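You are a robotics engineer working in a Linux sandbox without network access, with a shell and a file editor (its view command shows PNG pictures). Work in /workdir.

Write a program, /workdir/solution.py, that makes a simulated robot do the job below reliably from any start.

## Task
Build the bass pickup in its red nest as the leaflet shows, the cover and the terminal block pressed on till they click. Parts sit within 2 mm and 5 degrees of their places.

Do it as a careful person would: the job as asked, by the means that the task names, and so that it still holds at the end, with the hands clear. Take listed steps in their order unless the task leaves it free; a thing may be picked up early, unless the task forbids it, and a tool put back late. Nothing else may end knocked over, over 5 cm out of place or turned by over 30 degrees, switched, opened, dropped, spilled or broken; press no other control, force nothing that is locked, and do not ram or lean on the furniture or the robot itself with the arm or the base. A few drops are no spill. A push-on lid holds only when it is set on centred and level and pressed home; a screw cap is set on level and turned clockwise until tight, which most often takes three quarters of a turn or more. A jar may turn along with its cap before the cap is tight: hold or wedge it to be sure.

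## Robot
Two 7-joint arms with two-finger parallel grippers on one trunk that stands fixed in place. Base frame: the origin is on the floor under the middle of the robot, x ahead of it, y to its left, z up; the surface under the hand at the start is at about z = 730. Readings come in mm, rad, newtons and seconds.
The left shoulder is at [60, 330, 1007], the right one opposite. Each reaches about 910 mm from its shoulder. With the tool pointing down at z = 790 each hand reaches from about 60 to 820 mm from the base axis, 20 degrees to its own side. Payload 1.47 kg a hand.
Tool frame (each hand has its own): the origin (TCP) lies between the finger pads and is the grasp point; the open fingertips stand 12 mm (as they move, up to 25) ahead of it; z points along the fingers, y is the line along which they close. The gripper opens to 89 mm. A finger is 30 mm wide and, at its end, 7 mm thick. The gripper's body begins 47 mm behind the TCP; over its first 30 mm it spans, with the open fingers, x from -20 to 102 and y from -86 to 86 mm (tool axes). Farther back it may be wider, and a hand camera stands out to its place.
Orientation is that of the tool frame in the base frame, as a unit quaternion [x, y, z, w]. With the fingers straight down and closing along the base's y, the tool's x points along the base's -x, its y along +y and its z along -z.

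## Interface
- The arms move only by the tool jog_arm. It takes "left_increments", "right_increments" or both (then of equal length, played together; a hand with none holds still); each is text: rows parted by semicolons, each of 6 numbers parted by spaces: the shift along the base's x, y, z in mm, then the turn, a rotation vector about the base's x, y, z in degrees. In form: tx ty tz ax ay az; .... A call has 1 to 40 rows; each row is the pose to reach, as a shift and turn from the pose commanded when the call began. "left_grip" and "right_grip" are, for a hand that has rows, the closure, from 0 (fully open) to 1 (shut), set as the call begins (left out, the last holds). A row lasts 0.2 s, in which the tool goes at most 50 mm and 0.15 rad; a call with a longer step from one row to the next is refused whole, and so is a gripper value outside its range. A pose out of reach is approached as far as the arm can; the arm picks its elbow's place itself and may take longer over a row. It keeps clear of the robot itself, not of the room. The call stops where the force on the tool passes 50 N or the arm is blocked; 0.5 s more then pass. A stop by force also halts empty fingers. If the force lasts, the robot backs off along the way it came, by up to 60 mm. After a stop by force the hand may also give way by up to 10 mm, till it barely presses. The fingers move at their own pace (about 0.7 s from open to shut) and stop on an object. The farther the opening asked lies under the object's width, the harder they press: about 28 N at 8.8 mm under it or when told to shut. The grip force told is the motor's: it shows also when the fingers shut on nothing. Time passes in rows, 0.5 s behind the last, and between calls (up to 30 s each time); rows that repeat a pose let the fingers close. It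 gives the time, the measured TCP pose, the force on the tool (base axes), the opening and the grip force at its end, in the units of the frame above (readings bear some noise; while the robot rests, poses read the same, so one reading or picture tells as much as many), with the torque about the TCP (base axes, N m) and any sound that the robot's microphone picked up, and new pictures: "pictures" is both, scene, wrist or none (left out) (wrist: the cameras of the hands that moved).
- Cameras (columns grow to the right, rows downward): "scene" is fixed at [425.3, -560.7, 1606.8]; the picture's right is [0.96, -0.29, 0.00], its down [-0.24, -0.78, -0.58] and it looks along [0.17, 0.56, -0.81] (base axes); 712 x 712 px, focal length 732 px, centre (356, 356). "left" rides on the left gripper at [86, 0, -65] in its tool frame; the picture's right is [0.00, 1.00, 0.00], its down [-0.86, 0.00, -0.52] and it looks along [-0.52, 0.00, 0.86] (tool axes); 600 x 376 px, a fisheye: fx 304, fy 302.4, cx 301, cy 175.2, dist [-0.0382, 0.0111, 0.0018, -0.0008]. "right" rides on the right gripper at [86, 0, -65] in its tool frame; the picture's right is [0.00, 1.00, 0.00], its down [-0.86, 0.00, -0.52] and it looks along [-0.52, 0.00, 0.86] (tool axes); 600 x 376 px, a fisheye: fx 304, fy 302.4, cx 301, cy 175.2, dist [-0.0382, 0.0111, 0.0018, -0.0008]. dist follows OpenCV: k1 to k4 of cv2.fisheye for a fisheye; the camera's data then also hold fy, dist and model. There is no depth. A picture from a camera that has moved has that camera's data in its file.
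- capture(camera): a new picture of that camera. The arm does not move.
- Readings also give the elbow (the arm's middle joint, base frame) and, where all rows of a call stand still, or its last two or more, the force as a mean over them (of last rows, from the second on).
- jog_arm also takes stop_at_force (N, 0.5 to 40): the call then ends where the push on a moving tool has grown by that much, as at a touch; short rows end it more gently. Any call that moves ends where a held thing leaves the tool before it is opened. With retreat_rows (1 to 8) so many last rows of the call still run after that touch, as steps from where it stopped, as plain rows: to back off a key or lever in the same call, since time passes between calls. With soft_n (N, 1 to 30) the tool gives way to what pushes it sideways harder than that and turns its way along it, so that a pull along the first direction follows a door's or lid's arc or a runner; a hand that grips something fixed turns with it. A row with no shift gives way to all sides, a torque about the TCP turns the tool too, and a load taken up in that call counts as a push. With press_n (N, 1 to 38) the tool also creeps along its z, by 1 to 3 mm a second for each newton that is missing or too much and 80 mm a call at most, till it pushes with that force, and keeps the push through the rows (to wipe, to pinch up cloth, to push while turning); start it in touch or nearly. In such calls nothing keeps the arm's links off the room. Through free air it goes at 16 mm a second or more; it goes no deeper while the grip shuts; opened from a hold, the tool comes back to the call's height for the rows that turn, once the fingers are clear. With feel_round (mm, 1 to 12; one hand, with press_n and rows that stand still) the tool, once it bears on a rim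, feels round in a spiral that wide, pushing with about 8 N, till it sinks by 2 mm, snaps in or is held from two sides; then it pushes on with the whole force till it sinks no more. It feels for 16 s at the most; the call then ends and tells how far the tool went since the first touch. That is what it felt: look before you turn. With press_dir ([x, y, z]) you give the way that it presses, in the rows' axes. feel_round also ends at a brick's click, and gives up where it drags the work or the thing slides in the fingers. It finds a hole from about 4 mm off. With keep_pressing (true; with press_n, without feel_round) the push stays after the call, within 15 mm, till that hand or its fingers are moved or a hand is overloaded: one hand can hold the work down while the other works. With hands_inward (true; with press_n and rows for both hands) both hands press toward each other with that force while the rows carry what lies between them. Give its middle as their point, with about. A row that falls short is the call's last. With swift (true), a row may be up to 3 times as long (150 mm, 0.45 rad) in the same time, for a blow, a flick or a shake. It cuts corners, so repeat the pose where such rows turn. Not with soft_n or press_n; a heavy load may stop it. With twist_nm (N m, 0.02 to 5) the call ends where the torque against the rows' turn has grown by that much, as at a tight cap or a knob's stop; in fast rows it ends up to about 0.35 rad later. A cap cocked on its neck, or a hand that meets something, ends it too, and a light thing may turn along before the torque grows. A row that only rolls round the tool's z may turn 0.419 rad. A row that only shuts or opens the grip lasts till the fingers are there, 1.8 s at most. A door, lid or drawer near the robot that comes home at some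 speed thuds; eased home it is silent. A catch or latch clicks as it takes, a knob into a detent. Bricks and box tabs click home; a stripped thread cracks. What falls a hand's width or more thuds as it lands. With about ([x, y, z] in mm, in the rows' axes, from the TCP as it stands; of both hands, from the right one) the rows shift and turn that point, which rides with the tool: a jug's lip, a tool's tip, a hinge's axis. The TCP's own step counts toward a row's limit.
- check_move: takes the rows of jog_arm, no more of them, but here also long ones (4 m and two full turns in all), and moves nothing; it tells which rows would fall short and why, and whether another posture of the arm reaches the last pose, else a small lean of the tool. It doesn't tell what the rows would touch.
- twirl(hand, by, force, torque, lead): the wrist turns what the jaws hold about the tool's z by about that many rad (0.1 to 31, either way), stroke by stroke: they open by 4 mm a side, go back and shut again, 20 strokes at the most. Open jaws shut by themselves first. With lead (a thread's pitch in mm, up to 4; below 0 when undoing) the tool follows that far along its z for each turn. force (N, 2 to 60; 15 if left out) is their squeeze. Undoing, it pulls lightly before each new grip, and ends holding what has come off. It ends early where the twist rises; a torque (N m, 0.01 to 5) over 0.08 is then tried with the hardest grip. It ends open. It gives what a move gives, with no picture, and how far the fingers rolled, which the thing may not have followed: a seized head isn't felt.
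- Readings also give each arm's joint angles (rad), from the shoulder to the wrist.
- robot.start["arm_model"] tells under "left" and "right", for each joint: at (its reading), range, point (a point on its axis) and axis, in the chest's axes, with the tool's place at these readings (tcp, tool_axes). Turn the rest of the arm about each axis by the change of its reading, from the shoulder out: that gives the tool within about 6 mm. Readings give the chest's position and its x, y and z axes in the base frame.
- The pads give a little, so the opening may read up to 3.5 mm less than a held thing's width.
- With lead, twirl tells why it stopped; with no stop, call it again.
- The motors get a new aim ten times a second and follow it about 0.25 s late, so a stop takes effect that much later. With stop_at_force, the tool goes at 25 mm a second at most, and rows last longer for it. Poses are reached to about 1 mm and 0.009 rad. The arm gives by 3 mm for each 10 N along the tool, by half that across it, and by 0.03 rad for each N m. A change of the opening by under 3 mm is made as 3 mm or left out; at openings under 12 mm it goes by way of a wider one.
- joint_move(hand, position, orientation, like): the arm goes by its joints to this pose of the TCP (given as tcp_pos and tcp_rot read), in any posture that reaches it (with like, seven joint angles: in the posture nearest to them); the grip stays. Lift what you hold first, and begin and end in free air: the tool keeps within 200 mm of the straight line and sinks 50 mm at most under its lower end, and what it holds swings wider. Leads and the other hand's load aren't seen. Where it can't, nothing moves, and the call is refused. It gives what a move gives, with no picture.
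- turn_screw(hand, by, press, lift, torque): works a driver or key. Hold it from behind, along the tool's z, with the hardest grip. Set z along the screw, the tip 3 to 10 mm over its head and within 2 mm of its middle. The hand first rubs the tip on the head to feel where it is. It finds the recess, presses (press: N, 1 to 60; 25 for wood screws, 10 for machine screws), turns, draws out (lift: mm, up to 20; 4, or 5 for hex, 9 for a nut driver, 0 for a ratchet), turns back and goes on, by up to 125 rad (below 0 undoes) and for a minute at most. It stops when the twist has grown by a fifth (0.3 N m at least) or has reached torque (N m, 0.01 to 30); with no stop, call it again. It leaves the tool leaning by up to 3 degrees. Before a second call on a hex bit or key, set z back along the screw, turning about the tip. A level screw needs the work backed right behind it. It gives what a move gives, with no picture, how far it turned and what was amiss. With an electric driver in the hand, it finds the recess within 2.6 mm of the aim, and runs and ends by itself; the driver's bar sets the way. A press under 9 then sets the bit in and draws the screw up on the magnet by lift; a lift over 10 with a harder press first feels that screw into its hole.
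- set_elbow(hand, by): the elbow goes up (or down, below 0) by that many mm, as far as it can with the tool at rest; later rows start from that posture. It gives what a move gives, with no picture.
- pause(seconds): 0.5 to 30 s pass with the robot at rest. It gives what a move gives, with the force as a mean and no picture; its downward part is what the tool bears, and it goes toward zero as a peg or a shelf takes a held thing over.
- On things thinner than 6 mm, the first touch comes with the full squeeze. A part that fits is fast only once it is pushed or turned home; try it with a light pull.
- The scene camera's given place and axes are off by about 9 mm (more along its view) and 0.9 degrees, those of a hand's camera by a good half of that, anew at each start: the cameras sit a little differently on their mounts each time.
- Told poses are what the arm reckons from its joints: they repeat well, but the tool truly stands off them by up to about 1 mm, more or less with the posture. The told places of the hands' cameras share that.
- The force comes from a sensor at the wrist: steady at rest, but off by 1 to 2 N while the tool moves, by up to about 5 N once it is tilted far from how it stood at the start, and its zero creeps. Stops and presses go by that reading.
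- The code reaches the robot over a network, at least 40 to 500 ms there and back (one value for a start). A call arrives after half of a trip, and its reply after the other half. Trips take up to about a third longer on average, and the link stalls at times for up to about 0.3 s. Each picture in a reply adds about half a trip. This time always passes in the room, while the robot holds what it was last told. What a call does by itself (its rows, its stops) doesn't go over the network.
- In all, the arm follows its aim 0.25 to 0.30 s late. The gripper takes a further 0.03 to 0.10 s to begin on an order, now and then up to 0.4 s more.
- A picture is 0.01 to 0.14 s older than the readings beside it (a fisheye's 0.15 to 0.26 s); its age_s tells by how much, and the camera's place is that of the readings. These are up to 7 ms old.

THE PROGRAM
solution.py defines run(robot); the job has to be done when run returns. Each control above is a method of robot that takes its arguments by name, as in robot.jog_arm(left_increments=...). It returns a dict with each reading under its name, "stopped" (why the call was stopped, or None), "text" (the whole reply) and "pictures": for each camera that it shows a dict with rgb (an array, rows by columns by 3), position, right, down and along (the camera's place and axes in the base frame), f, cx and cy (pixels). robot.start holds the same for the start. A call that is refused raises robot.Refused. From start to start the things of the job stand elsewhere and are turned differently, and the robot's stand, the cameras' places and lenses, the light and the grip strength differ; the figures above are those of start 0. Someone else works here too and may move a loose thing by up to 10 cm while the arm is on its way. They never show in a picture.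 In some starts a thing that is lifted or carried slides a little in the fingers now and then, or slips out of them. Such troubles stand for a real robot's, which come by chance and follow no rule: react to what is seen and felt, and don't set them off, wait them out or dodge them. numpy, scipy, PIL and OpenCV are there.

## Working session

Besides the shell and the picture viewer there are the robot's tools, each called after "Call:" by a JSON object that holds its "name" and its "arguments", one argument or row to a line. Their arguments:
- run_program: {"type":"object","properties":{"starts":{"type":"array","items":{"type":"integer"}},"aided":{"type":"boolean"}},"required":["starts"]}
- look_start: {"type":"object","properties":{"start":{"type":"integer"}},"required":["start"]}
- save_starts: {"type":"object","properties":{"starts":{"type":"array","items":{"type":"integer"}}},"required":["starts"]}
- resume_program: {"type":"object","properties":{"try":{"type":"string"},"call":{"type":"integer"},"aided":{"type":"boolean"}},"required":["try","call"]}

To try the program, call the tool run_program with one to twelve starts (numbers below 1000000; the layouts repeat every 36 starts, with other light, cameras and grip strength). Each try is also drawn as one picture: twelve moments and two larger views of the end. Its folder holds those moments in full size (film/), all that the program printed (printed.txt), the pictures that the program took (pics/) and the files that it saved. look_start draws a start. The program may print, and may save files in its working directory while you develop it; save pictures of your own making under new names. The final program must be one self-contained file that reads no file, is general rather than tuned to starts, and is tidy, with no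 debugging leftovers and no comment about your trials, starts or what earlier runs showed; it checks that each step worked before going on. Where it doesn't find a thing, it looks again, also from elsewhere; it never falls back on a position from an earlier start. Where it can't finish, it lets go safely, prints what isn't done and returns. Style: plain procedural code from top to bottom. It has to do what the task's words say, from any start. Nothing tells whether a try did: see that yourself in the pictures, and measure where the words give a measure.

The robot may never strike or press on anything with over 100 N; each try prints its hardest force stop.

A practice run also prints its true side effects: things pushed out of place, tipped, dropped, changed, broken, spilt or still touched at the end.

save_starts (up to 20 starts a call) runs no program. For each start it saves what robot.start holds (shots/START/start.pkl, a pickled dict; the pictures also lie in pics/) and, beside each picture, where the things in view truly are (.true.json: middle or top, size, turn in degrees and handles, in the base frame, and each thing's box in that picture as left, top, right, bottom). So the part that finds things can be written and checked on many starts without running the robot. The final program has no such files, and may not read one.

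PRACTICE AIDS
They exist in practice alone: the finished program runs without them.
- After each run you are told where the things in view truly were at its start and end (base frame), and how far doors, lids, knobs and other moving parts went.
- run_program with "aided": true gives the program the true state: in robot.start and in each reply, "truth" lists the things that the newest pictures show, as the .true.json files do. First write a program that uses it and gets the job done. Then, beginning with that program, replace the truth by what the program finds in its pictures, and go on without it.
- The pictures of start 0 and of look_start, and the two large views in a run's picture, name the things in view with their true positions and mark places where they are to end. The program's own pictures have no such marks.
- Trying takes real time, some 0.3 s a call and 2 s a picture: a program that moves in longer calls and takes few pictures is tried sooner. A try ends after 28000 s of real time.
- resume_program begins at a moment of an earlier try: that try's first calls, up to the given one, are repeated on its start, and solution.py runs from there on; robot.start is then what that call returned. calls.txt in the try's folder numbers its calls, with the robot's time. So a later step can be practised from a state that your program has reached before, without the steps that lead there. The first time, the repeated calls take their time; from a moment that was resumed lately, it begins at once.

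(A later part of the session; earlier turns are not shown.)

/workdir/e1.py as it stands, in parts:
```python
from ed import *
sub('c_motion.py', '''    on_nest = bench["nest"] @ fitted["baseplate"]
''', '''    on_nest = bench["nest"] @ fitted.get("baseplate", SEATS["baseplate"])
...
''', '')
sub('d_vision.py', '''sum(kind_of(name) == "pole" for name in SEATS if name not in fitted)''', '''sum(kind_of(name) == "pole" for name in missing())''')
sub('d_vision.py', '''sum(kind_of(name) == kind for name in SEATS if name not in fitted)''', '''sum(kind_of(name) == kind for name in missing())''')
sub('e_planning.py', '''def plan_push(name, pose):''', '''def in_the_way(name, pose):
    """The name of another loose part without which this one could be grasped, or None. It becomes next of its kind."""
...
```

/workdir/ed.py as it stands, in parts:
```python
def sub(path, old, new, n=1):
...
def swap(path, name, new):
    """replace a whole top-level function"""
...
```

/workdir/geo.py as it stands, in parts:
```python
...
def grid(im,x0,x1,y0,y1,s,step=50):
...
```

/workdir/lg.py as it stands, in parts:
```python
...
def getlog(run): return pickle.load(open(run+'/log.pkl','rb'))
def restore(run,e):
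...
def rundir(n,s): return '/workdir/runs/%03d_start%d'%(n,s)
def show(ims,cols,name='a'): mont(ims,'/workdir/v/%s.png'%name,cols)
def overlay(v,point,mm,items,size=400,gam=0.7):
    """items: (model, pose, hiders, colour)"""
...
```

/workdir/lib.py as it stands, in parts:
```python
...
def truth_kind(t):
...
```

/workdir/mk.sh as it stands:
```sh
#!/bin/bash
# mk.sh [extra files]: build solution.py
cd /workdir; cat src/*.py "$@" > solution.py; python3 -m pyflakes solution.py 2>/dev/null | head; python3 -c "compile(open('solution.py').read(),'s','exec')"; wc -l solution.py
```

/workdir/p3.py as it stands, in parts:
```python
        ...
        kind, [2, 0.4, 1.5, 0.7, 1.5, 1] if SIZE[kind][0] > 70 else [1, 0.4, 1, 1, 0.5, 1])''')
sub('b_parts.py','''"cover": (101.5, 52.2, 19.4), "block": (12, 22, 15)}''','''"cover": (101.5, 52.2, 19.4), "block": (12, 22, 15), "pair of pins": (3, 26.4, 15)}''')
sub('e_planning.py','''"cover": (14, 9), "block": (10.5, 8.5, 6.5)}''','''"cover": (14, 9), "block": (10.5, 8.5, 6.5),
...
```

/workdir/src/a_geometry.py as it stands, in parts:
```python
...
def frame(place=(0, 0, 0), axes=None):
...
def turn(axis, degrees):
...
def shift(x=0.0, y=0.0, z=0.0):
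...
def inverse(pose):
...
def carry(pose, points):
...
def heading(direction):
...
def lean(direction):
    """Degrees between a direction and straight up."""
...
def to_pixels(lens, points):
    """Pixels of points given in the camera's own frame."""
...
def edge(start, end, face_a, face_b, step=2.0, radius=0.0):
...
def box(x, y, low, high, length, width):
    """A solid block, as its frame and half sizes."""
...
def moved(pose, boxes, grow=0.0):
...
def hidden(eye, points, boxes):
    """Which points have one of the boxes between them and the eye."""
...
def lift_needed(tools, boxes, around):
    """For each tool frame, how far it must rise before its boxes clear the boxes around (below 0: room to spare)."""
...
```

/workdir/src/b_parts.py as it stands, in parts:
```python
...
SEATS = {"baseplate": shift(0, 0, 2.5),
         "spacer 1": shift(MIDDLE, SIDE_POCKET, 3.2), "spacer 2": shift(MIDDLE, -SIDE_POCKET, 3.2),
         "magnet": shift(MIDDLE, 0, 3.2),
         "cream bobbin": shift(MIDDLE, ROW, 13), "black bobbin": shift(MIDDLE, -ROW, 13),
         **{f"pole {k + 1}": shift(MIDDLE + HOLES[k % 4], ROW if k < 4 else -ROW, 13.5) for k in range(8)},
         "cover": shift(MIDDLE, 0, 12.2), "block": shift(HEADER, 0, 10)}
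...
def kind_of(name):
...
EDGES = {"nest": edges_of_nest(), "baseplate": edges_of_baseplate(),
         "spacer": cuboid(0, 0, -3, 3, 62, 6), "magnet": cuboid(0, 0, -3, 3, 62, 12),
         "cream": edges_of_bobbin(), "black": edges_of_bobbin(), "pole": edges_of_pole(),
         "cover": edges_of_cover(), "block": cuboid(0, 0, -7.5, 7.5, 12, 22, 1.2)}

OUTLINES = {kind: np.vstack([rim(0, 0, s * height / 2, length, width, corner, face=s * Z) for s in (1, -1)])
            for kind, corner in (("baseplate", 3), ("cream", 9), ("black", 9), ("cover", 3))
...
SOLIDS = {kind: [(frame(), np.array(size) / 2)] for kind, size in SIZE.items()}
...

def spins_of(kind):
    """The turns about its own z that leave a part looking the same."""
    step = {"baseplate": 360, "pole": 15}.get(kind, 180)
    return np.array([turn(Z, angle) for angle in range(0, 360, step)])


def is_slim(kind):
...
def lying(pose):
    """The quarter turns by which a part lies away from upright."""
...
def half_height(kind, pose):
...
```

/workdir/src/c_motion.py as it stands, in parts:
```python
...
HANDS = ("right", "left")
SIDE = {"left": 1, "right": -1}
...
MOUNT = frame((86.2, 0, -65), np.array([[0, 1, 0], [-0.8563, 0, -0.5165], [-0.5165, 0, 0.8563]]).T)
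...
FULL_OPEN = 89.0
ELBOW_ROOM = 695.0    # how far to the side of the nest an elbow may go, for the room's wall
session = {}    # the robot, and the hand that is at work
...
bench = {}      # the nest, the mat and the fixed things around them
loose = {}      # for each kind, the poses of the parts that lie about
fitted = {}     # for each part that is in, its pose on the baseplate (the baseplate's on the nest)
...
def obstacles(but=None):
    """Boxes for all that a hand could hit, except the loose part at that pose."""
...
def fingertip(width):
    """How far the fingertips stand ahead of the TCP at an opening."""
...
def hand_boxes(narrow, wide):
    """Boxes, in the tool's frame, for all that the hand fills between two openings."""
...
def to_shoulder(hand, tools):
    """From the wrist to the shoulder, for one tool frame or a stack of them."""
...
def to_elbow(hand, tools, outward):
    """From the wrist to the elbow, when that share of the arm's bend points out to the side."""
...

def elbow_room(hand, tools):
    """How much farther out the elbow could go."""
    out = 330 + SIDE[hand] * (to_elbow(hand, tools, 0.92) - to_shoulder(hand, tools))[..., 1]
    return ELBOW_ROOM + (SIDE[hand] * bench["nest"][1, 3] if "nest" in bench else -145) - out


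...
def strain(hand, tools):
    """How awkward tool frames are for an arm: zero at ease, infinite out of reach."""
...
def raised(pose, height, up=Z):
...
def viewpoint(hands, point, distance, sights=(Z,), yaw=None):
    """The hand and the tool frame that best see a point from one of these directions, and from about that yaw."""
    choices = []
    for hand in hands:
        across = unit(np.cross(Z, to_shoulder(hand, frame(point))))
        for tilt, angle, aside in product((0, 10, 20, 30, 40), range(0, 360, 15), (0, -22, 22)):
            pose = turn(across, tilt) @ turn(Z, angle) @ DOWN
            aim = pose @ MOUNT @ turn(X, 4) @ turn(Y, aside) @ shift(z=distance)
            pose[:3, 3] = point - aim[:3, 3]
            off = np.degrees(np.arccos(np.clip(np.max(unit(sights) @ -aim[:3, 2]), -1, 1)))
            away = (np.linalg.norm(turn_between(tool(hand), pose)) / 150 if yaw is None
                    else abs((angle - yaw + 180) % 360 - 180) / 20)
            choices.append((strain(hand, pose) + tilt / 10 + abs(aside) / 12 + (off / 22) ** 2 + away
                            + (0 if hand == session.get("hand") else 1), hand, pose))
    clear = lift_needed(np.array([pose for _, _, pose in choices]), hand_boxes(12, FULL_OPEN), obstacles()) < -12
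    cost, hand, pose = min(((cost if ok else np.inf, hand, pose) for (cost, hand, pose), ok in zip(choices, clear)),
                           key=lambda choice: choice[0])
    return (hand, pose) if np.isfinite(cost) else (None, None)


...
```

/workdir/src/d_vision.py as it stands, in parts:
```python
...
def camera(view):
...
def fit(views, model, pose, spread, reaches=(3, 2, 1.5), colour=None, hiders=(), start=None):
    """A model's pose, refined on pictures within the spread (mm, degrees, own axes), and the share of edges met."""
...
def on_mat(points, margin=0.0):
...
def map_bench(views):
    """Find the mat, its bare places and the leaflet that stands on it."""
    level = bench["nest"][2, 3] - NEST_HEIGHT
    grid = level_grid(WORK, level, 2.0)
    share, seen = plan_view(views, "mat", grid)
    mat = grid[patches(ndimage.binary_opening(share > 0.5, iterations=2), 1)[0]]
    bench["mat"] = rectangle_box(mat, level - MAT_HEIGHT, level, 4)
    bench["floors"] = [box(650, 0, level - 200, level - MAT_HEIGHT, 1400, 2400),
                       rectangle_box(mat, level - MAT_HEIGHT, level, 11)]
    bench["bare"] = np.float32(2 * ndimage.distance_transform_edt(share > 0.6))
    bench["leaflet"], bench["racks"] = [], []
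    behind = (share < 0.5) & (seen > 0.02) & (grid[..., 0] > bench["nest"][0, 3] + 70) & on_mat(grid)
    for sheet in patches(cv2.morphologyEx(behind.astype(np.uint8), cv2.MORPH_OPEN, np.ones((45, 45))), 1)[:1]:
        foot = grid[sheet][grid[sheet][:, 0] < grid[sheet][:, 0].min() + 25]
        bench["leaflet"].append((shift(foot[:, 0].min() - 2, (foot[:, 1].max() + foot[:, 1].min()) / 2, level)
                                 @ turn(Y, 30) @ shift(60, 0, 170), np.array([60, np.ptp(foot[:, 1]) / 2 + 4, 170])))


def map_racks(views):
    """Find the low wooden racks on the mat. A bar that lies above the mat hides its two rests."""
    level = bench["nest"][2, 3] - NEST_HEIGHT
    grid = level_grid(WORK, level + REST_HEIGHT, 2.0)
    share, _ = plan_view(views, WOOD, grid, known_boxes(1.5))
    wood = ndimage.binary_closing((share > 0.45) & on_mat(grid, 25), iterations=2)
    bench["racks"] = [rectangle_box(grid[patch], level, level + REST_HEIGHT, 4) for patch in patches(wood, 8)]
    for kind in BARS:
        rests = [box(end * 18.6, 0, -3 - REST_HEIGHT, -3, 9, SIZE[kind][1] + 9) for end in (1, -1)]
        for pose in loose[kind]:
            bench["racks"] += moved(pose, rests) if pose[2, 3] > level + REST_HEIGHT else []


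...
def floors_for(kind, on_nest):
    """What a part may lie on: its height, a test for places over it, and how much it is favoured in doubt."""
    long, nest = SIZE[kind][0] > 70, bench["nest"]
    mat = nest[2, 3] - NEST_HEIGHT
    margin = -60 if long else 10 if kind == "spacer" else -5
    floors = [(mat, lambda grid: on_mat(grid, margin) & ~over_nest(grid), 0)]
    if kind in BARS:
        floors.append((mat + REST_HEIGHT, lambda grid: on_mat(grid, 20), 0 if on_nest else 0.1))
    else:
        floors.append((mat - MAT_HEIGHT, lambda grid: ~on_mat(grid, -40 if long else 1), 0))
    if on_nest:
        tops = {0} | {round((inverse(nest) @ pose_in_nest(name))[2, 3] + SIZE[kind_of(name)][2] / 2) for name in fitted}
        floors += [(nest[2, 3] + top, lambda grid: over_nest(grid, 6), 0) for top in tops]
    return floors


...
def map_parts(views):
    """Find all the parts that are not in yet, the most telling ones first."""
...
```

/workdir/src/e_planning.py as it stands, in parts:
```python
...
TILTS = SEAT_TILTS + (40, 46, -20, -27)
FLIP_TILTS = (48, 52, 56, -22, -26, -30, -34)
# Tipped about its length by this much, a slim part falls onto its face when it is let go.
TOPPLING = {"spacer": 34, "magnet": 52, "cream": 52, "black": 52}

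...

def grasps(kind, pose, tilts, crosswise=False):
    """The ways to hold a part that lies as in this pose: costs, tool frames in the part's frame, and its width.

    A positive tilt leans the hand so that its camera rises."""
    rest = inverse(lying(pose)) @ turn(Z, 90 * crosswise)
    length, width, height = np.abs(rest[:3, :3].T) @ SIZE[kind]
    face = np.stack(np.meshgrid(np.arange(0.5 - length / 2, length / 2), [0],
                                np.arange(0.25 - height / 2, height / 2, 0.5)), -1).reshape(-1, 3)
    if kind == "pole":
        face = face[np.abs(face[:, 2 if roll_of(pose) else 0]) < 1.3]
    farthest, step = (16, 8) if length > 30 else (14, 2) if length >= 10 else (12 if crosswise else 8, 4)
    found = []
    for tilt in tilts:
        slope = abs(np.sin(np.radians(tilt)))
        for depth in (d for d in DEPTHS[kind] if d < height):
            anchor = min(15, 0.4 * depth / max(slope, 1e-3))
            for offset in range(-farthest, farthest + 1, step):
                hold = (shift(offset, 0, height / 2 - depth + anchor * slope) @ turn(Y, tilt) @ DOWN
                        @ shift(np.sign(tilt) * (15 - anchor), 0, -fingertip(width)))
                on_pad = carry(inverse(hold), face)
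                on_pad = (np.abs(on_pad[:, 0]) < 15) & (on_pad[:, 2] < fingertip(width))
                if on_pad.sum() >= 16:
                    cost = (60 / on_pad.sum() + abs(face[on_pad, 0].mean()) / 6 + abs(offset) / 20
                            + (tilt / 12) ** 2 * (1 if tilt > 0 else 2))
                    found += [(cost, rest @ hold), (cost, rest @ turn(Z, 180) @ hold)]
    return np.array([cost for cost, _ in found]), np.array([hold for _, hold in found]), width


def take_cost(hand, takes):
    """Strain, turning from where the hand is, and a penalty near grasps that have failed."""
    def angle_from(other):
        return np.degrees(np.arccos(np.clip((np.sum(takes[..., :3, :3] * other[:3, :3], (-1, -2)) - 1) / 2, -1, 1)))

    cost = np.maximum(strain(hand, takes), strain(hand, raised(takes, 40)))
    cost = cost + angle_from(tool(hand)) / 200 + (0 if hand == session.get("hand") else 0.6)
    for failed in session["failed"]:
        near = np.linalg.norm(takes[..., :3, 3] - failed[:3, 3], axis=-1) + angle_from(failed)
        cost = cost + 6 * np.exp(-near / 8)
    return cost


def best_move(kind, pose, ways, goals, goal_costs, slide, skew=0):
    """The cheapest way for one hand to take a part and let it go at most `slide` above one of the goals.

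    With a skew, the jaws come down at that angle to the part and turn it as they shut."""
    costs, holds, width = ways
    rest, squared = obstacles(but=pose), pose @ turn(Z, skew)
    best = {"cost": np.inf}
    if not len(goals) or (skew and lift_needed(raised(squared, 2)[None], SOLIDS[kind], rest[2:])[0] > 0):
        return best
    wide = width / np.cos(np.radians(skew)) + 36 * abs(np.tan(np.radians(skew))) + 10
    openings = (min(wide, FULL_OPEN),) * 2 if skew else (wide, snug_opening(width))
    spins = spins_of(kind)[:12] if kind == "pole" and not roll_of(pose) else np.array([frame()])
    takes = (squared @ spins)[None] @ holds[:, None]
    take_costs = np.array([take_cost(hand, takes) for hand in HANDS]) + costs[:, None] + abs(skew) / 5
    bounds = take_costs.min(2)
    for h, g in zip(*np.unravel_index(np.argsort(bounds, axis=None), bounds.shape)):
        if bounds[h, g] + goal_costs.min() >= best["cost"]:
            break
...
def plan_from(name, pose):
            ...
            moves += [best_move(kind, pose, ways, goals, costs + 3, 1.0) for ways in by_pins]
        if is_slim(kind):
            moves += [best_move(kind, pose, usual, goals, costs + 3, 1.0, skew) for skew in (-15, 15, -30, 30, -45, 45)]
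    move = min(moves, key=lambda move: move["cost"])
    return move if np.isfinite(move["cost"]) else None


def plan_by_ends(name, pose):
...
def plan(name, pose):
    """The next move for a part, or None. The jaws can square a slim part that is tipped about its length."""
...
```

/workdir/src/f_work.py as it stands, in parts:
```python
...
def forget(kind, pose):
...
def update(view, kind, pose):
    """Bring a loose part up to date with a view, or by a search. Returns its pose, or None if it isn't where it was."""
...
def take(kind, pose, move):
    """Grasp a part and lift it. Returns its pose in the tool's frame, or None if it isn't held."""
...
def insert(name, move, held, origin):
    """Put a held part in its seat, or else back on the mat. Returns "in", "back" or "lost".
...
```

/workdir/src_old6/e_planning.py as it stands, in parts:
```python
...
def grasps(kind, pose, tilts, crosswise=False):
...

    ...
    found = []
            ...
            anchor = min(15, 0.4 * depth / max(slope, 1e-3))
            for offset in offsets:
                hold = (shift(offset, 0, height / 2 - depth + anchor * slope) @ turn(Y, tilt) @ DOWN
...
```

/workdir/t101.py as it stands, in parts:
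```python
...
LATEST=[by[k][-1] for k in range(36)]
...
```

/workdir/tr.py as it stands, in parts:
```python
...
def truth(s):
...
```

```bash
cd /workdir && cat > e2.py <<'EOF'
from ed import *
sub('d_vision.py', '''        foot = grid[sheet][grid[sheet][:, 0] < grid[sheet][:, 0].min() + 25]
        bench["leaflet"].append((shift(foot[:, 0].min() - 2, (foot[:, 1].max() + foot[:, 1].min()) / 2, level)
                                 @ turn(Y, 30) @ shift(60, 0, 170), np.array([60, np.ptp(foot[:, 1]) / 2 + 4, 170])))
''', '''        foot = grid[sheet][grid[sheet][:, 0] < grid[sheet][:, 0].min() + 8]
        x, y, width = foot[:, 0].min() - 2, (foot[:, 1].max() + foot[:, 1].min()) / 2, np.ptp(foot[:, 1]) + 5
        bench["leaflet"] = (moved(shift(x, y, level) @ turn(Y, 30), [box(6, 0, 0, 340, 12, width)])
                            + [box(x + 100, y, level, level + 4, 196, width),
                               box(x + 150, y, level, level + 170, 100, width)])
''')
sub('d_vision.py', '''lambda grid: ~on_mat(grid, -40 if long else 1), 0))''', '''lambda grid: on_mat(grid, -150) & ~on_mat(grid, -40 if long else 1), 0))''')
swap('c_motion.py', 'elbow_room', '''
def side_room(hand, tools):
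    """How much farther out to the side the elbow, the wrist and the hand could go."""
    wrist = 330 - SIDE[hand] * to_shoulder(hand, tools)[..., 1]
    out = np.max([wrist + SIDE[hand] * to_elbow(hand, tools, 0.92)[..., 1], wrist + 20,
                  SIDE[hand] * tools[..., 1, 3] + 70], 0)
    return ELBOW_ROOM + (SIDE[hand] * bench["nest"][1, 3] if "nest" in bench else -145) - out
''')
sub('c_motion.py', 'elbow_room(hand, tools)', 'side_room(hand, tools)')
sub('c_motion.py', '''    clear = lift_needed(np.array([pose for _, _, pose in choices]), hand_boxes(12, FULL_OPEN), obstacles()) < -12
    cost, hand, pose = min(((cost if ok else np.inf, hand, pose) for (cost, hand, pose), ok in zip(choices, clear)),
                           key=lambda choice: choice[0])
    return (hand, pose) if np.isfinite(cost) else (None, None)
''', '''    costs, hands, poses = map(np.array, zip(*choices))
    costs += sum(1.5 * hidden(point, (poses @ MOUNT)[:, :3, 3] + aside * Y, bench["leaflet"]) for aside in (-45, 0, 45))
    costs[lift_needed(poses, hand_boxes(12, FULL_OPEN), obstacles()) >= -12] = np.inf
    return (str(hands[costs.argmin()]), poses[costs.argmin()]) if np.isfinite(costs.min()) else (None, None)
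''')
sub('e_planning.py', '''def grasps(kind, pose, tilts, crosswise=False):''', '''def grasps(kind, pose, tilts, crosswise=False, at_end=False):''')
sub('e_planning.py', '''    found = []
    for tilt in tilts:''', '''    offsets = length / 2 - np.array([8, 14, 20]) if at_end else range(-farthest, farthest + 1, step)
    found = []
    for tilt in tilts:''')
sub('e_planning.py', '''            for offset in range(-farthest, farthest + 1, step):''', '''            for offset in offsets:''')
sub('e_planning.py', '''def take_cost(hand, takes):''', '''def skewed(take, width, skew):
    """A tool frame turned about the upright through the middle of its pads' grip."""
    pads = frame(carry(take, (-15 * np.clip(2 * take[2, 0], -1, 1), 0, fingertip(width))))
    return pads @ turn(Z, skew) @ inverse(pads) @ take


def take_cost(hand, takes):''')
sub('e_planning.py', '''    rest, squared = obstacles(but=pose), pose @ turn(Z, skew)
    best = {"cost": np.inf}
    if not len(goals) or (skew and lift_needed(raised(squared, 2)[None], SOLIDS[kind], rest[2:])[0] > 0):
        return best
''', '''    rest, best = obstacles(but=pose), {"cost": np.inf}
    if not len(goals) or not len(holds):
        return best
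''')
sub('e_planning.py', '''    takes = (squared @ spins)[None] @ holds[:, None]
    take_costs = np.array([take_cost(hand, takes) for hand in HANDS]) + costs[:, None] + abs(skew) / 5
''', '''    takes = (pose @ spins)[None] @ holds[:, None]
    if skew:
        takes = np.array([[skewed(take, width, skew)] for take in takes[:, 0]])
        squared = raised(takes[:, 0] @ np.linalg.inv(holds), 2)
        costs = np.where(lift_needed(squared, SOLIDS[kind], rest[2:]) > 0, np.inf, costs + abs(skew) / 5)
    take_costs = np.array([take_cost(hand, takes) for hand in HANDS]) + costs[:, None]
''')
sub('e_planning.py', '''        if is_slim(kind):
            moves += [best_move(kind, pose, usual, goals, costs + 3, 1.0, skew) for skew in (-15, 15, -30, 30, -45, 45)]
''', '''        if is_slim(kind):
            moves += [best_move(kind, pose, usual, goals, costs + 3, 1.0, skew) for skew in SKEWS]
    if min(move["cost"] for move in moves) > 30 and is_slim(kind):
        at_end = grasps(kind, pose, TILTS + (52, 56), at_end=True)
        moves += [best_move(kind, pose, at_end, goals, costs + 8, 1.0, skew) for skew in (0, *SKEWS)]
''')
sub('e_planning.py', '''FLIP_TILTS = (48, 52, 56, -22, -26, -30, -34)
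''', '''FLIP_TILTS = (48, 52, 56, -22, -26, -30, -34)
SKEWS = (-15, 15, -30, 30, -45, 45)
''')
EOF
python3 e2.py && ./mk.sh dbg.py && cat > t102.py <<'EOF'
# all layouts: remap with current code, compare with truth, and plan the whole sequence
import sys; part=int(sys.argv[1]); only=[int(a) for a in sys.argv[2:]]; sys.argv=sys.argv[:1]
exec(open('/workdir/t101.py').read())
for L,d in enumerate(LATEST):
    if (only and L not in only) or (not only and L%2!=part): continue
    t0=time.time()
    e=[e for e in getlog(d) if e['fn']=='map_parts'][0]; views=restore(d,e)[0]; session.update(failed=[],hand='left',askew=[],clicks=0)
    map_bench(views); map_parts(views); notes=[]
    T=[t for t in truth(L)]
    for t in T:
        k=truth_kind(t); dist=min([np.linalg.norm(p[:2,3]-t['centre'][:2]) for p in loose[k]]+[999])
        if dist>9: notes.append('MISS %s %s d%.0f'%(k,np.round(t['centre']).tolist(),dist))
    for name in SEATS:
        k=kind_of(name)
        for step in range(6):
            pm=[(p,plan(name,p)) for p in loose[k][:1]]
            if not pm or not pm[0][1]: pm=[(p,plan(name,p)) for p in loose[k]]
            pm=[x for x in pm if x[1]]
            if not pm: notes.append('NOPLAN %s %s'%(name,[p[:3,3].round().tolist() for p in loose[k]])); loose[k]=loose[k][1:]; break
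            p,m=pm[0]; forget(k,p); session['hand']=m['hand']
            if m['cost']>(26 if k=='block' else 14):
                sq=m['take']@inverse(m['grasp'])
                notes.append('%s c%.0f t%.0f off%.0f sk%.0f'%(name,m['cost'],np.degrees(np.arcsin(m['take'][2,0])),m['grasp'][0,3],(heading(sq[:3,1])-heading(p[:3,1])+90)%180-90))
            if m['seat']: break
            g=m['goal']; lie=lying(g); loose[k].insert(0,shift(*g[:2,3],740+half_height(k,lie))@turn(Z,heading((g@inverse(lie))[:3,1])-90)@lie)
        else: notes.append('LOOP '+name)
        fitted[name]=SEATS[name]
    print(L,'%.0fs'%(time.time()-t0),notes,flush=True)
EOF
(python3 t102.py 0 > o0.txt 2>&1 &) ; python3 t102.py 1 > o1.txt 2>&1; sleep 20; cat o0.txt o1.txt | sort -n
```

```text
2121 solution.py
0 10s []
1 11s []
2 11s ['pole 8 c17 t-26 off-26 sk0']
3 11s []
4 13s ['NOPLAN block [[716.0, -424.0, 745.0]]']
5 10s ['cream bobbin c23 t40 off-18 sk-15']
6 11s []
7 11s ['pole 8 c17 t-26 off-26 sk0']
8 11s ['pole 8 c16 t-26 off-26 sk0']
9 10s ['cream bobbin c26 t40 off-24 sk-30']
10 10s []
11 10s []
12 11s ['cream bobbin c15 t20 off6 sk30']
13 11s ['cream bobbin c21 t33 off7 sk30']
14 10s []
15 10s []
16 10s ['cream bobbin c20 t33 off7 sk30']
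17 11s ['cream bobbin c32 t40 off-48 sk-0']
18 10s ['cream bobbin c14 t26 off6 sk15', 'black bobbin c19 t26 off6 sk45', 'pole 8 c17 t-26 off-26 sk0']
19 10s []
20 10s []
21 10s []
22 10s []
23 10s []
24 10s []
25 11s []
26 10s ['cream bobbin c14 t26 off-6 sk-15']
27 10s []
28 12s ['cream bobbin c17 t33 off7 sk15', 'pole 8 c16 t-26 off-26 sk0']
29 10s []
30 11s []
31 11s ['cream bobbin c19 t33 off1 sk-30']
32 11s ['cream bobbin c23 t20 off-45 sk0', 'pole 8 c17 t-26 off-26 sk0']
33 11s []
34 10s []
35 11s ['NOPLAN cream bobbin [[864.0, 111.0, 746.0]]']
```

```bash
cd /workdir && grep -h "take cream" runs/029_start305/log.txt runs/021_start233/log.txt | cut -c1-120; grep -h "block" runs/029_start292/log.txt | grep -v sight | cut -c1-150; cat > t103.py <<'EOF'
import sys; sys.argv=sys.argv[:1]
exec(open('/workdir/t101.py').read())
d=LATEST[35]; e=[e for e in getlog(d) if e['fn']=='map_parts'][0]; views=restore(d,e)[0]; session.update(failed=[],hand='left',askew=[],clicks=0)
map_bench(views); map_parts(views); P=loose['cream'][0]; print(P[:3,3], bench['leaflet'][1])
for tilts in ((20,),(33,),(46,),(56,)):
    costs,holds,w=grasps('cream',P,tilts,at_end=True)
    for skew in (0,-15,15,-30):
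        T=np.array([skewed(t,w,skew) for t in P@holds]); st=strain('left',T); k=np.where(np.isfinite(st),T[:,0,3],1e4).argmin()
        op=w/np.cos(np.radians(skew))+36*abs(np.tan(np.radians(skew)))+(10 if skew else 4.5)
        print(tilts,skew,T[k][:3,3],'st %.1f'%st[k],'lift',np.array([lift_needed(T[k:k+1],[b],obstacles(but=P)[2:])[0] for b in hand_boxes(w,op)]).round(),'sq',lift_needed(raised(T[k]@inverse(holds[k]),2)[None],SOLIDS['cream'],obstacles(but=P)[2:]))
EOF
python3 t103.py
```

```text
 457.5 c193 take cream left tilt 33 cost 22.5 drop 0.0 open 56 seat False w 21.8 
 483.8 c204 take cream left tilt 14 cost 2.1 drop 0.0 open 32 seat True w 21.8 
 508.4 c215 take cream left tilt 10 cost 0.5 drop 0.0 open 32 seat True w 23.0 
  57.8 c14 map_parts baseplate:[514  -3 739] block:[ 716 -424  745]L cream:[818 152 746] cover:[ 547 -422  750] magnet:[677  66 751] spacer:[669 164 7
 809.1 c291 plan block NONE at [ 716.39 -424.3   745.49   20.2    88.37  -20.16]
 814.9 c292 examine block #292 [ 716.24 -425.18  745.21] d[-0.15 -0.87 -0.27] lean 90
 814.9 c292 plan block NONE at [ 716.24 -425.18  745.21   17.86   88.74  -17.82]
 819.7 c293 examine block #293 [ 716.32 -425.24  745.33] d[ 0.09 -0.07  0.12] lean 90
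 819.7 c293 plan block NONE at [ 716.32 -425.24  745.33   18.29   88.7   -18.26]
 819.7 c293 plan_push block [ 716.32 -425.24  745.33]: ('right', array([ 712., -456.,  773.]), array([12., 28.]))
 852.9 c301 judge block [ 722.37 -408.34  744.9  -116.94   19.66  116.94] 0.86
 852.9 c301 search_near block True [ 722.37 -408.34  744.9  -116.94   19.66  116.94]
 859.8 c302 examine block #302 [ 721.48 -408.47  745.01] d[-0.89 -0.13  0.11] lean 90
 863.6 c303 examine block #303 [ 722.46 -408.43  745.45] d[0.99 0.04 0.45] lean 90
 873.8 c308 take block right tilt 48 cost 23.5 drop 0.8 open 26 seat False w 22.1 
 890.9 c314 set_down block True
 893.2 c315 examine block #315 [577.66 -40.62 746.65] d[-2.64 -0.3  -0.58] lean 0
 902.7 c320 take block right tilt 0 cost 0.5 drop 0.0 open 32 seat True w 22.1 
 914.3 c324 feel_in block True [ 0.08 -0.43  0.84] drop 0.0
 931.5 c331 press_home block True
 931.5 c331 install block True ==========
[864.39 110.61 746.3 ] (array([[   1. ,    0. ,    0. ,  908. ],
       [   0. ,    1. ,    0. , -124. ],
       [   0. ,    0. ,    1. ,  741.8],
       [   0. ,    0. ,    0. ,    1. ]]), array([ 98. , 214.5,   2. ]))
(20,) 0 [819.33 110.05 771.76] st 1.4 lift [ -8. -20.  50. -20. -20. -20.  46. -20.  22. -20.] sq [-20.]
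(20,) -15 [819.3  109.8  771.76] st 1.0 lift [-17. -20.  45. -20. -20. -20.  38. -20.  14. -20.] sq [174.51]
(20,) 15 [909.5  110.92 771.76] st inf lift [203. 207.  24. 203. 135.  72. -20. 195. -20. 192.] sq [118.43]
(20,) -30 [819.2  109.57 771.76] st 1.3 lift [-20. -20.  51. -20. -20. -20.  31. -20.   7. -20.] sq [166.56]
(33,) 0 [817.5  110.03 772.24] st 0.0 lift [-20. -20.  -5. -20. -20. -20.  43. -20.  15. -20.] sq [-20.]
(33,) -15 [817.54 110.35 772.24] st 0.0 lift [-20. -20. -11. -20. -20. -20.  36. -20.   7. -20.] sq [174.49]
(33,) 15 [817.55 109.71 772.24] st 0.0 lift [  2. -20. -20. -20. -20. -20.  55. -20.  29. -20.] sq [-20.]
(33,) -30 [817.66 110.65 772.24] st 0.0 lift [-20. -20.  -9. -20. -20. -20.  28. -20.  -0. -20.] sq [166.65]
(46,) 0 [813.21 109.98 771.21] st 0.0 lift [-20. -20. -20. -20. -20. -20.  35. -20.   4. -20.] sq [-20.]
(46,) -15 [813.45 112.   771.21] st 0.0 lift [-20. -20. -20. -20. -20. -20.  27. -20.  -5. -20.] sq [174.35]
(46,) 15 [813.5  107.95 771.21] st 0.0 lift [-14. -20. -20. -20. -20. -20.  46. -20.  18. -20.] sq [-20.]
(46,) -30 [814.21 113.9  771.21] st 0.0 lift [-20. -20. -20. -20. -20. -20.  20. -20. -14. -20.] sq [167.16]
(56,) 0 [809.56 109.93 769.42] st 0.0 lift [-20. -20. -20. -20. -20. -20.  26. -20.  -6. -20.] sq [-20.]
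(56,) -15 [809.95 113.21 769.42] st 0.0 lift [-20. -20. -20. -20. -20. -20.  18. -20. -15. -20.] sq [174.27]
(56,) 15 [810.03 106.67 769.42] st 0.0 lift [-20. -20. -20. -20. -20. -20.  38. -20.   9. -20.] sq [-20.]
(56,) -30 [811.18 116.27 769.42] st 0.0 lift [-20. -20. -20. -20. -20. -20.  11. -20. -20. -20.] sq [167.41]
```

```bash
cd /workdir && cat > t104.py <<'EOF'
import sys; sys.argv=sys.argv[:1]
exec(open('/workdir/t101.py').read())
ims=[]
for d in LATEST[1::2]:
    e=[e for e in getlog(d) if e['fn']=='map_parts'][0]; views=restore(d,e)[0]; session.update(failed=[],hand='left',askew=[],clicks=0)
    map_bench(views); c,h=bench['leaflet'][1]; n=bench['nest'][:3,3]
    P=shift(c[0,3]-98,c[1,3],n[2]-22)@turn(Y,-60)
    out=[]
    for model in (edge((10,210,0),(150,210,0),Z,Y,3),edge((10,-210,0),(150,-210,0),Z,-Y,3)):
        Q,s=fit(views,model,P,[0,5,0,0,0,0],(5,4,3,2)); out+=[Q[1,3]-n[1],s]
    m=np.vstack([edge((10,210,0),(150,210,0),Z,Y,3),edge((10,-210,0),(150,-210,0),Z,-Y,3),edge((0,-200,0),(0,200,0),Z,-X,6)])
    Q,s=fit(views,m,P,[0,5,5,0,2,0],(5,4,3,2)); print(d[-3:],(P[:2,3]-n[:2]).round(1),np.round(out,2),(Q[:3,3]-n).round(1),'%.1f %.2f'%(lean(Q[:3,0]),s))
    if len(ims)<6:
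        for v in (views[1],views[4]): ims.append(overlay(v,carry(Q,(40,210*SIDE[v['hand']],0)),90,[(m,Q,None,(0,255,255))],400))
show(ims,3)
EOF
python3 t104.py
```

```text
289 [157.3   1.1] [1.35 0.47 0.14 0.63] [158.6   1.8 -22.8] 26.7 0.56
291 [157.3   2.6] [ 2.45  0.47 -0.33  0.54] [158.4   1.7 -22.6] 26.1 0.57
293 [157.2   1. ] [2.74 0.52 1.52 0.49] [160.7   1.7 -24. ] 26.0 0.40
295 [157.4   2.1] [1.21 0.42 0.45 0.55] [158.9   1.2 -22.9] 27.4 0.55
297 [157.3   3.8] [3.7  0.63 0.75 0.61] [162.3   2.7 -24.9] 25.0 0.56
263 [158.8   2.9] [0.46 0.47 1.25 0.56] [160.8   0.8 -23.1] 29.4 0.67
301 [159.1   2.7] [2.28 0.52 2.72 0.52] [160.7   2.5 -22.9] 29.5 0.63
303 [159.2   1.7] [1.11 0.45 1.66 0.46] [161.    1.2 -23. ] 25.7 0.63
305 [159.3   1.3] [ 0.37  0.45 -0.58  0.61] [161.9   0.3 -23.5] 26.4 0.50
307 [156.9   1.7] [1.11 0.45 1.63 0.61] [159.5   2.  -23.5] 27.2 0.52
309 [157.3   4.7] [2.44 0.54 2.2  0.56] [159.8   2.3 -23.4] 27.9 0.62
311 [157.1   2.8] [1.72 0.48 1.26 0.6 ] [159.1   1.8 -23.1] 27.5 0.62
313 [158.    3.3] [1.61 0.44 1.09 0.56] [159.4   1.5 -22.8] 27.9 0.58
315 [157.4   3.5] [3.27 0.48 1.06 0.51] [158.9   2.5 -22.8] 26.3 0.57
317 [157.7   3.7] [2.61 0.48 1.99 0.55] [159.9   2.3 -23.3] 27.6 0.54
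319 [157.3   4. ] [4.44 0.47 2.95 0.49] [159.5   2.9 -23.3] 26.8 0.52
321 [157.1   2.7] [1.79 0.68 1.97 0.51] [160.1   1.7 -23.7] 26.8 0.57
323 [157.5   2.8] [3.11 0.57 2.79 0.63] [159.8   2.9 -23.3] 27.8 0.58
```

View /workdir/v/a.png

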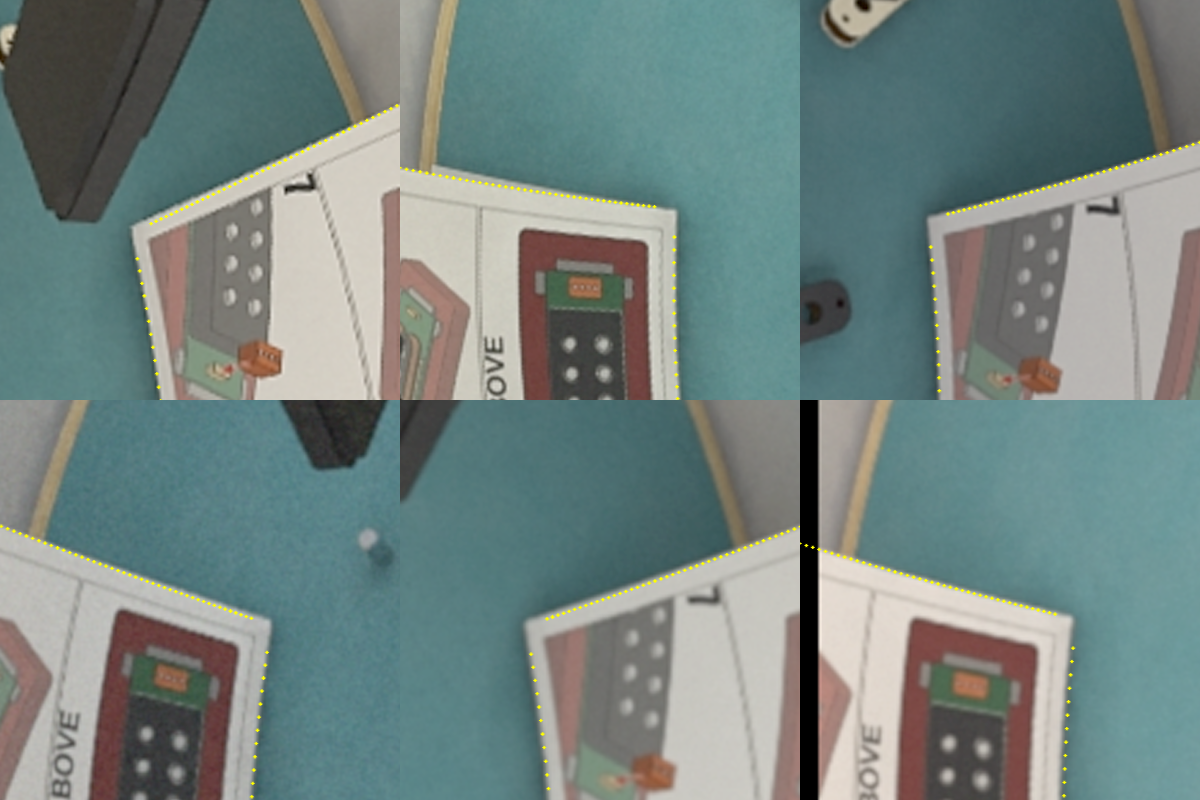

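```bash
cd /workdir && cat > t105.py <<'EOF'
import sys; sys.argv=sys.argv[:1]
exec(open('/workdir/t101.py').read())
ims=[]
for s in (323,320):
    d=rundir(31,s); LOGS=getlog(d)
    js=[e for e in LOGS if e['fn']=='judge' and e['state'][4][1]=='cream'][:1]
    es=[e for e in LOGS if e['fn']=='examine' and e['state'][4][1]=='cream'][:1]
    V=[restore(d,e)[0] for e in es]+[v for e in js for v in restore(d,e)[0]]
    n=bench['nest'][:3,3]
    for v in V[:3]:
        im=cv2.resize(v['rgb'][...,::-1],None,fx=2,fy=2,interpolation=cv2.INTER_CUBIC); back=inverse(camera(v))
        for ang,col in ((20,(255,0,0)),(25,(0,255,0)),(30,(0,255,255))):
            P=shift(n[0]+159.5,n[1]+2,n[2]-22)@turn(Y,ang)
            for q in to_pixels(v,carry(back@P,[(0,211,z) for z in range(0,300,6)])): cv2.circle(im,(int(q[0]*2+.5),int(q[1]*2+.5)),1,col,-1)
        for q in to_pixels(v,carry(back,[(n[0]+159.5+x,n[1]+213,n[2]-22) for x in range(0,200,6)])): cv2.circle(im,(int(q[0]*2+.5),int(q[1]*2+.5)),1,(255,0,255),-1)
        ims.append(im[:600,500:1200])
show(ims,3)
EOF
python3 t105.py
```

```text
(no output)
```

View /workdir/v/a.png

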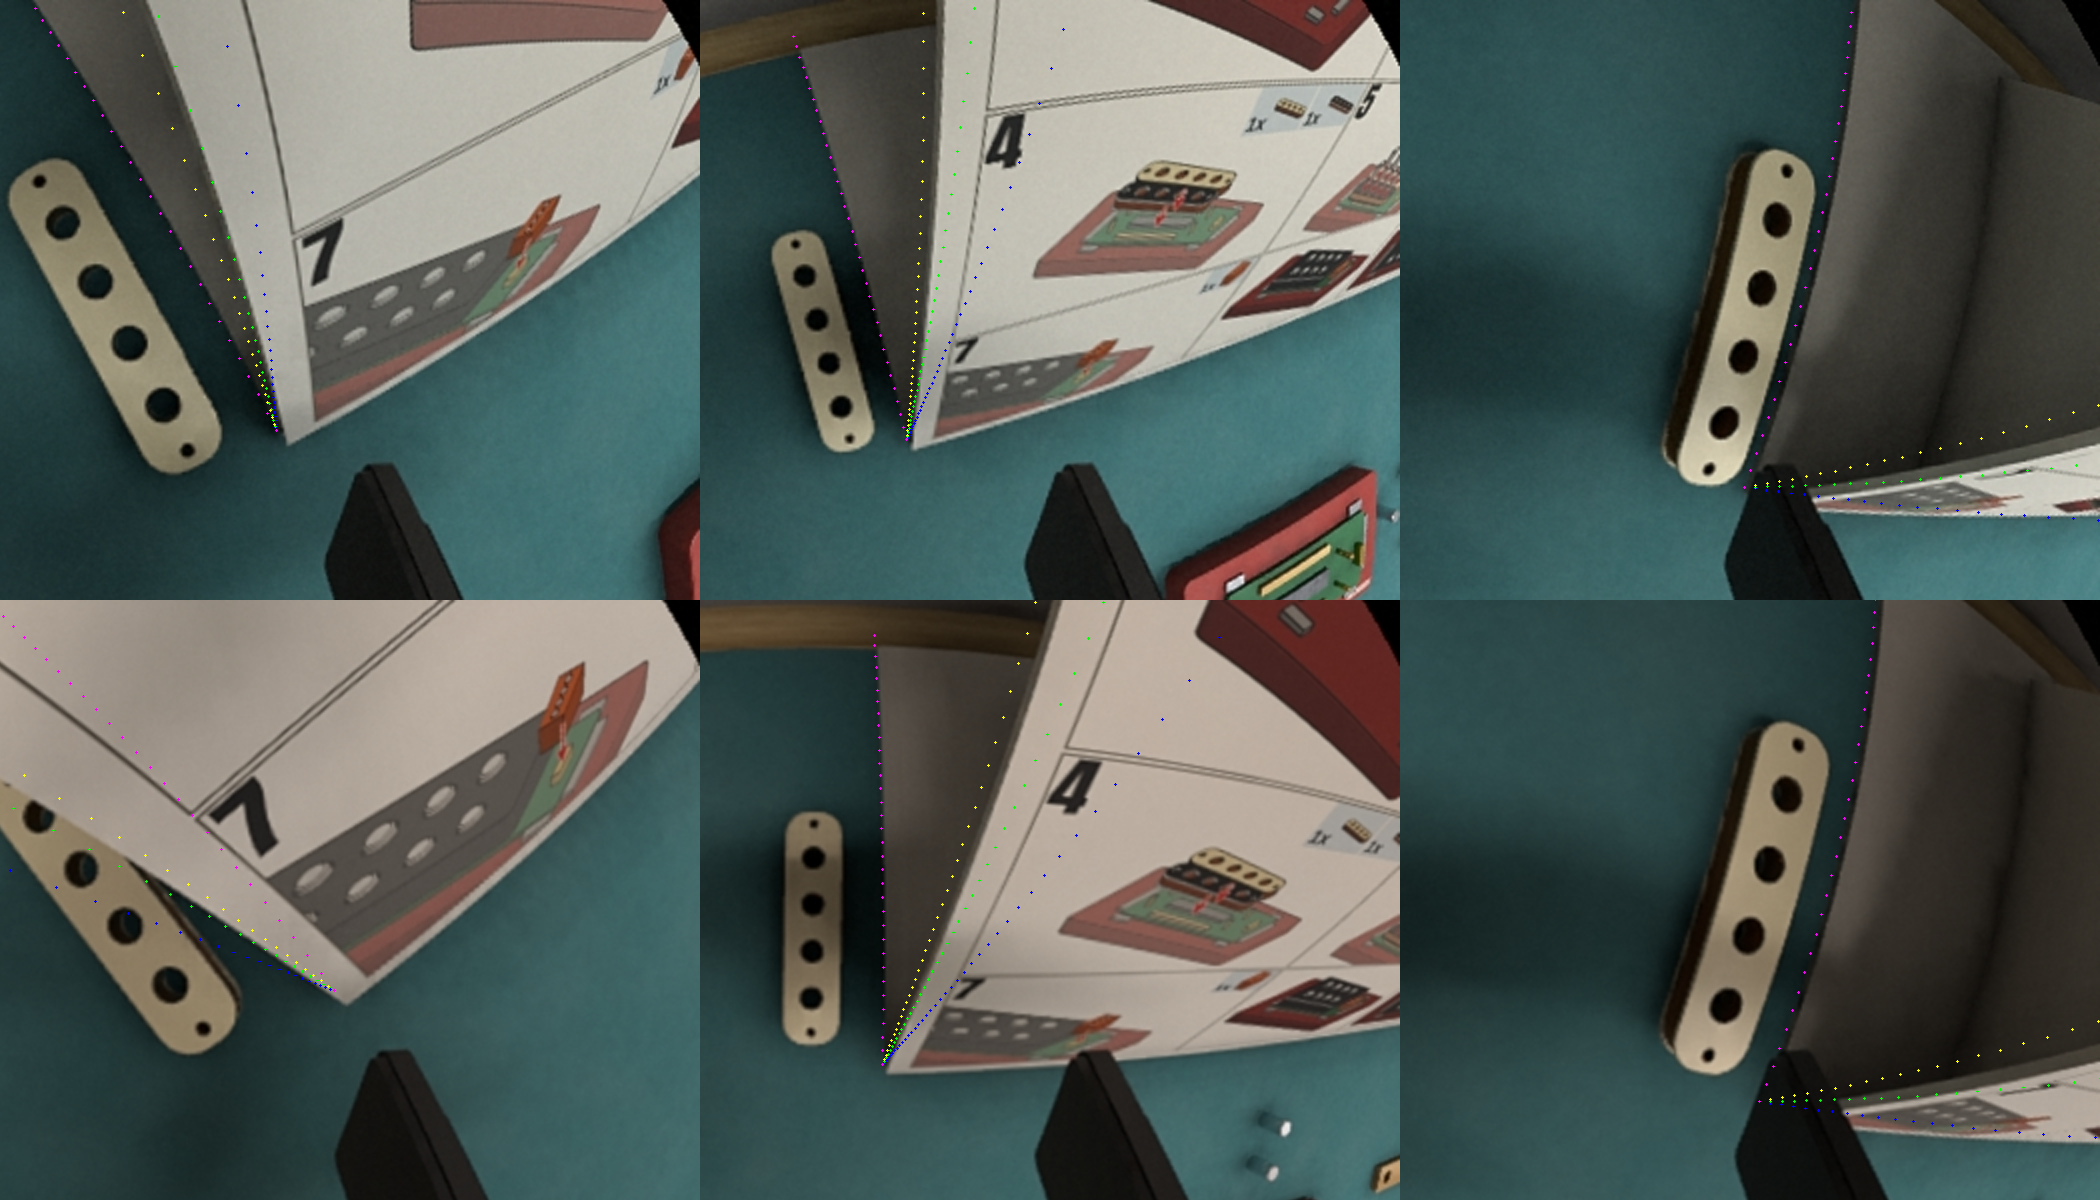

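```bash
cd /workdir && cat > e3.py <<'EOF'
from ed import *
s=open('/workdir/src/d_vision.py').read()
a=s.index('        foot = grid[sheet][grid[sheet]'); b=s.index('def map_racks')
s=s[:a]+'''        foot = grid[sheet][grid[sheet][:, 0] < grid[sheet][:, 0].min() + 8]
        stand = shift(foot[:, 0].min() - 3, foot[:, 1].mean(), level)
        stand, _ = fit(views, EDGES["leaflet"], stand, [0, 5, 0, 0, 0, 0], (5, 4, 3, 2))
        bench["leaflet"] = moved(stand, SOLIDS["leaflet"])


'''+s[b:]
open('/workdir/src/d_vision.py','w').write(s)
sub('b_parts.py','''OUTLINES = {kind:''','''# The leaflet's frame lies amid the foot of its sheet, which leans back on a stand.
SHEET = turn(Y, 27.5)
EDGES["leaflet"] = np.vstack([edge(*carry(SHEET, [(1, s * 210.5, 10), (1, s * 210.5, 150)]), -SHEET[:3, 0], s * Y, 3)
                              for s in (1, -1)])

OUTLINES = {kind:''')
sub('b_parts.py','''

def spins_of(kind):''','''SOLIDS["leaflet"] = (moved(SHEET, [box(6, 0, 0, 340, 12, 423)])
                     + [box(100, 0, 0, 4, 196, 423), box(145, 0, 0, 170, 106, 423)])


def spins_of(kind):''')
EOF
python3 e3.py; sed -n '/^SOLIDS = /,/^def spins_of/p' src/b_parts.py; ./mk.sh dbg.py; sed -i "s/    print(L,'%.0fs'%(time.time()-t0),notes,flush=True)/    print(L,'%.0fs'%(time.time()-t0),(bench['leaflet'][1][0]-bench['nest'])[:2,3].round(1),notes,flush=True)/" t102.py; (python3 t102.py 0 > o0.txt 2>&1 &) ; python3 t102.py 1 > o1.txt 2>&1; sleep 15; cat o0.txt o1.txt | sort -n
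```

```text
SOLIDS = {kind: [(frame(), np.array(size) / 2)] for kind, size in SIZE.items()}
SOLIDS["baseplate"] += [box(HEADER, 0, 2.5, 9.5, 5, 15)]
SOLIDS["baseplate"] += [box(MIDDLE + t * PIN, s * ROW, 2.5, 17.5, 3, 3) for s in (1, -1) for t in (1, -1)]
SOLIDS["nest"] = [box(-2, 0, -NEST_HEIGHT, 0, 176, 90), *[box(s * 67, 0, 0, GUIDE_HEIGHT, 6, 40) for s in (1, -1)],
                  *[box(s * 55.7, t * 30.8, 0, GUIDE_HEIGHT, 13.5, 6) for s in (1, -1) for t in (1, -1)]]
SOLIDS["leaflet"] = (moved(SHEET, [box(6, 0, 0, 340, 12, 423)])
                     + [box(100, 0, 0, 4, 196, 423), box(145, 0, 0, 170, 106, 423)])


def spins_of(kind):
2127 solution.py
0 10s [254.5  15.5] []
1 11s [254.3   1.5] []
2 12s [254.4  17.1] ['pole 8 c17 t-26 off-26 sk0']
3 11s [254.3   1.3] []
4 14s [254.1 -10. ] ['NOPLAN block [[716.0, -424.0, 745.0]]']
5 11s [254.2  17.4] ['cream bobbin c23 t40 off-18 sk-15']
6 11s [254.3  17.9] []
7 11s [254.4  11.5] ['MISS pole [461.0, -97.0, 735.0] d43', 'NOPLAN pole 8 [[948.0, -132.0, 744.0]]']
8 12s [254.3  17.5] ['pole 8 c16 t-26 off-26 sk0']
9 12s [254.3  17.9] ['NOPLAN cream bobbin [[894.0, 194.0, 747.0]]']
10 12s [254.6  18.5] []
11 11s [255.8  -1.2] []
12 11s [253.1  13.9] ['MISS pole [472.0, -153.0, 741.0] d63', 'cream bobbin c15 t20 off6 sk30', 'NOPLAN pole 8 [[948.0, -280.0, 743.0]]']
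13 11s [256.1   0.2] ['cream bobbin c21 t33 off6 sk30']
14 11s [254.3  14.4] []
15 11s [256.2   1. ] []
16 10s [256.    3.5] ['cream bobbin c20 t33 off7 sk30']
17 11s [256.3  -0.3] ['cream bobbin c28 t46 off-19 sk-30']
18 11s [254.2 -14.3] ['cream bobbin c14 t26 off6 sk15', 'black bobbin c19 t26 off6 sk45', 'pole 8 c17 t-26 off-26 sk0']
19 10s [253.9  17.9] []
20 10s [254.2  18.3] []
21 10s [254.3  12.3] []
22 10s [254.5   1. ] []
23 11s [254.1  11. ] []
24 10s [255.9   1.3] []
25 11s [255.    3.4] []
26 10s [254.6  11.5] ['cream bobbin c14 t26 off-6 sk-15']
27 10s [254.4   2. ] []
28 12s [254.2   3.9] ['cream bobbin c17 t33 off7 sk15', 'pole 8 c16 t-26 off-26 sk0']
29 10s [254.7  18.6] []
30 11s [254.2  18.1] []
31 12s [254.3  18.4] ['MISS pole [467.0, -48.0, 741.0] d104', 'NOPLAN cream bobbin [[861.0, 205.0, 746.0]]', 'NOPLAN pole 8 [[955.0, -280.0, 751.0]]']
32 11s [254.6  -8.9] ['cream bobbin c26 t46 off-28 sk-15', 'pole 8 c17 t-26 off-26 sk0']
33 11s [254.1  13.1] []
34 11s [254.3  10. ] ['cream bobbin c22 t40 off-26 sk0']
35 11s [254.5   1.2] ['cream bobbin c41 t56 off-54 sk0']
```

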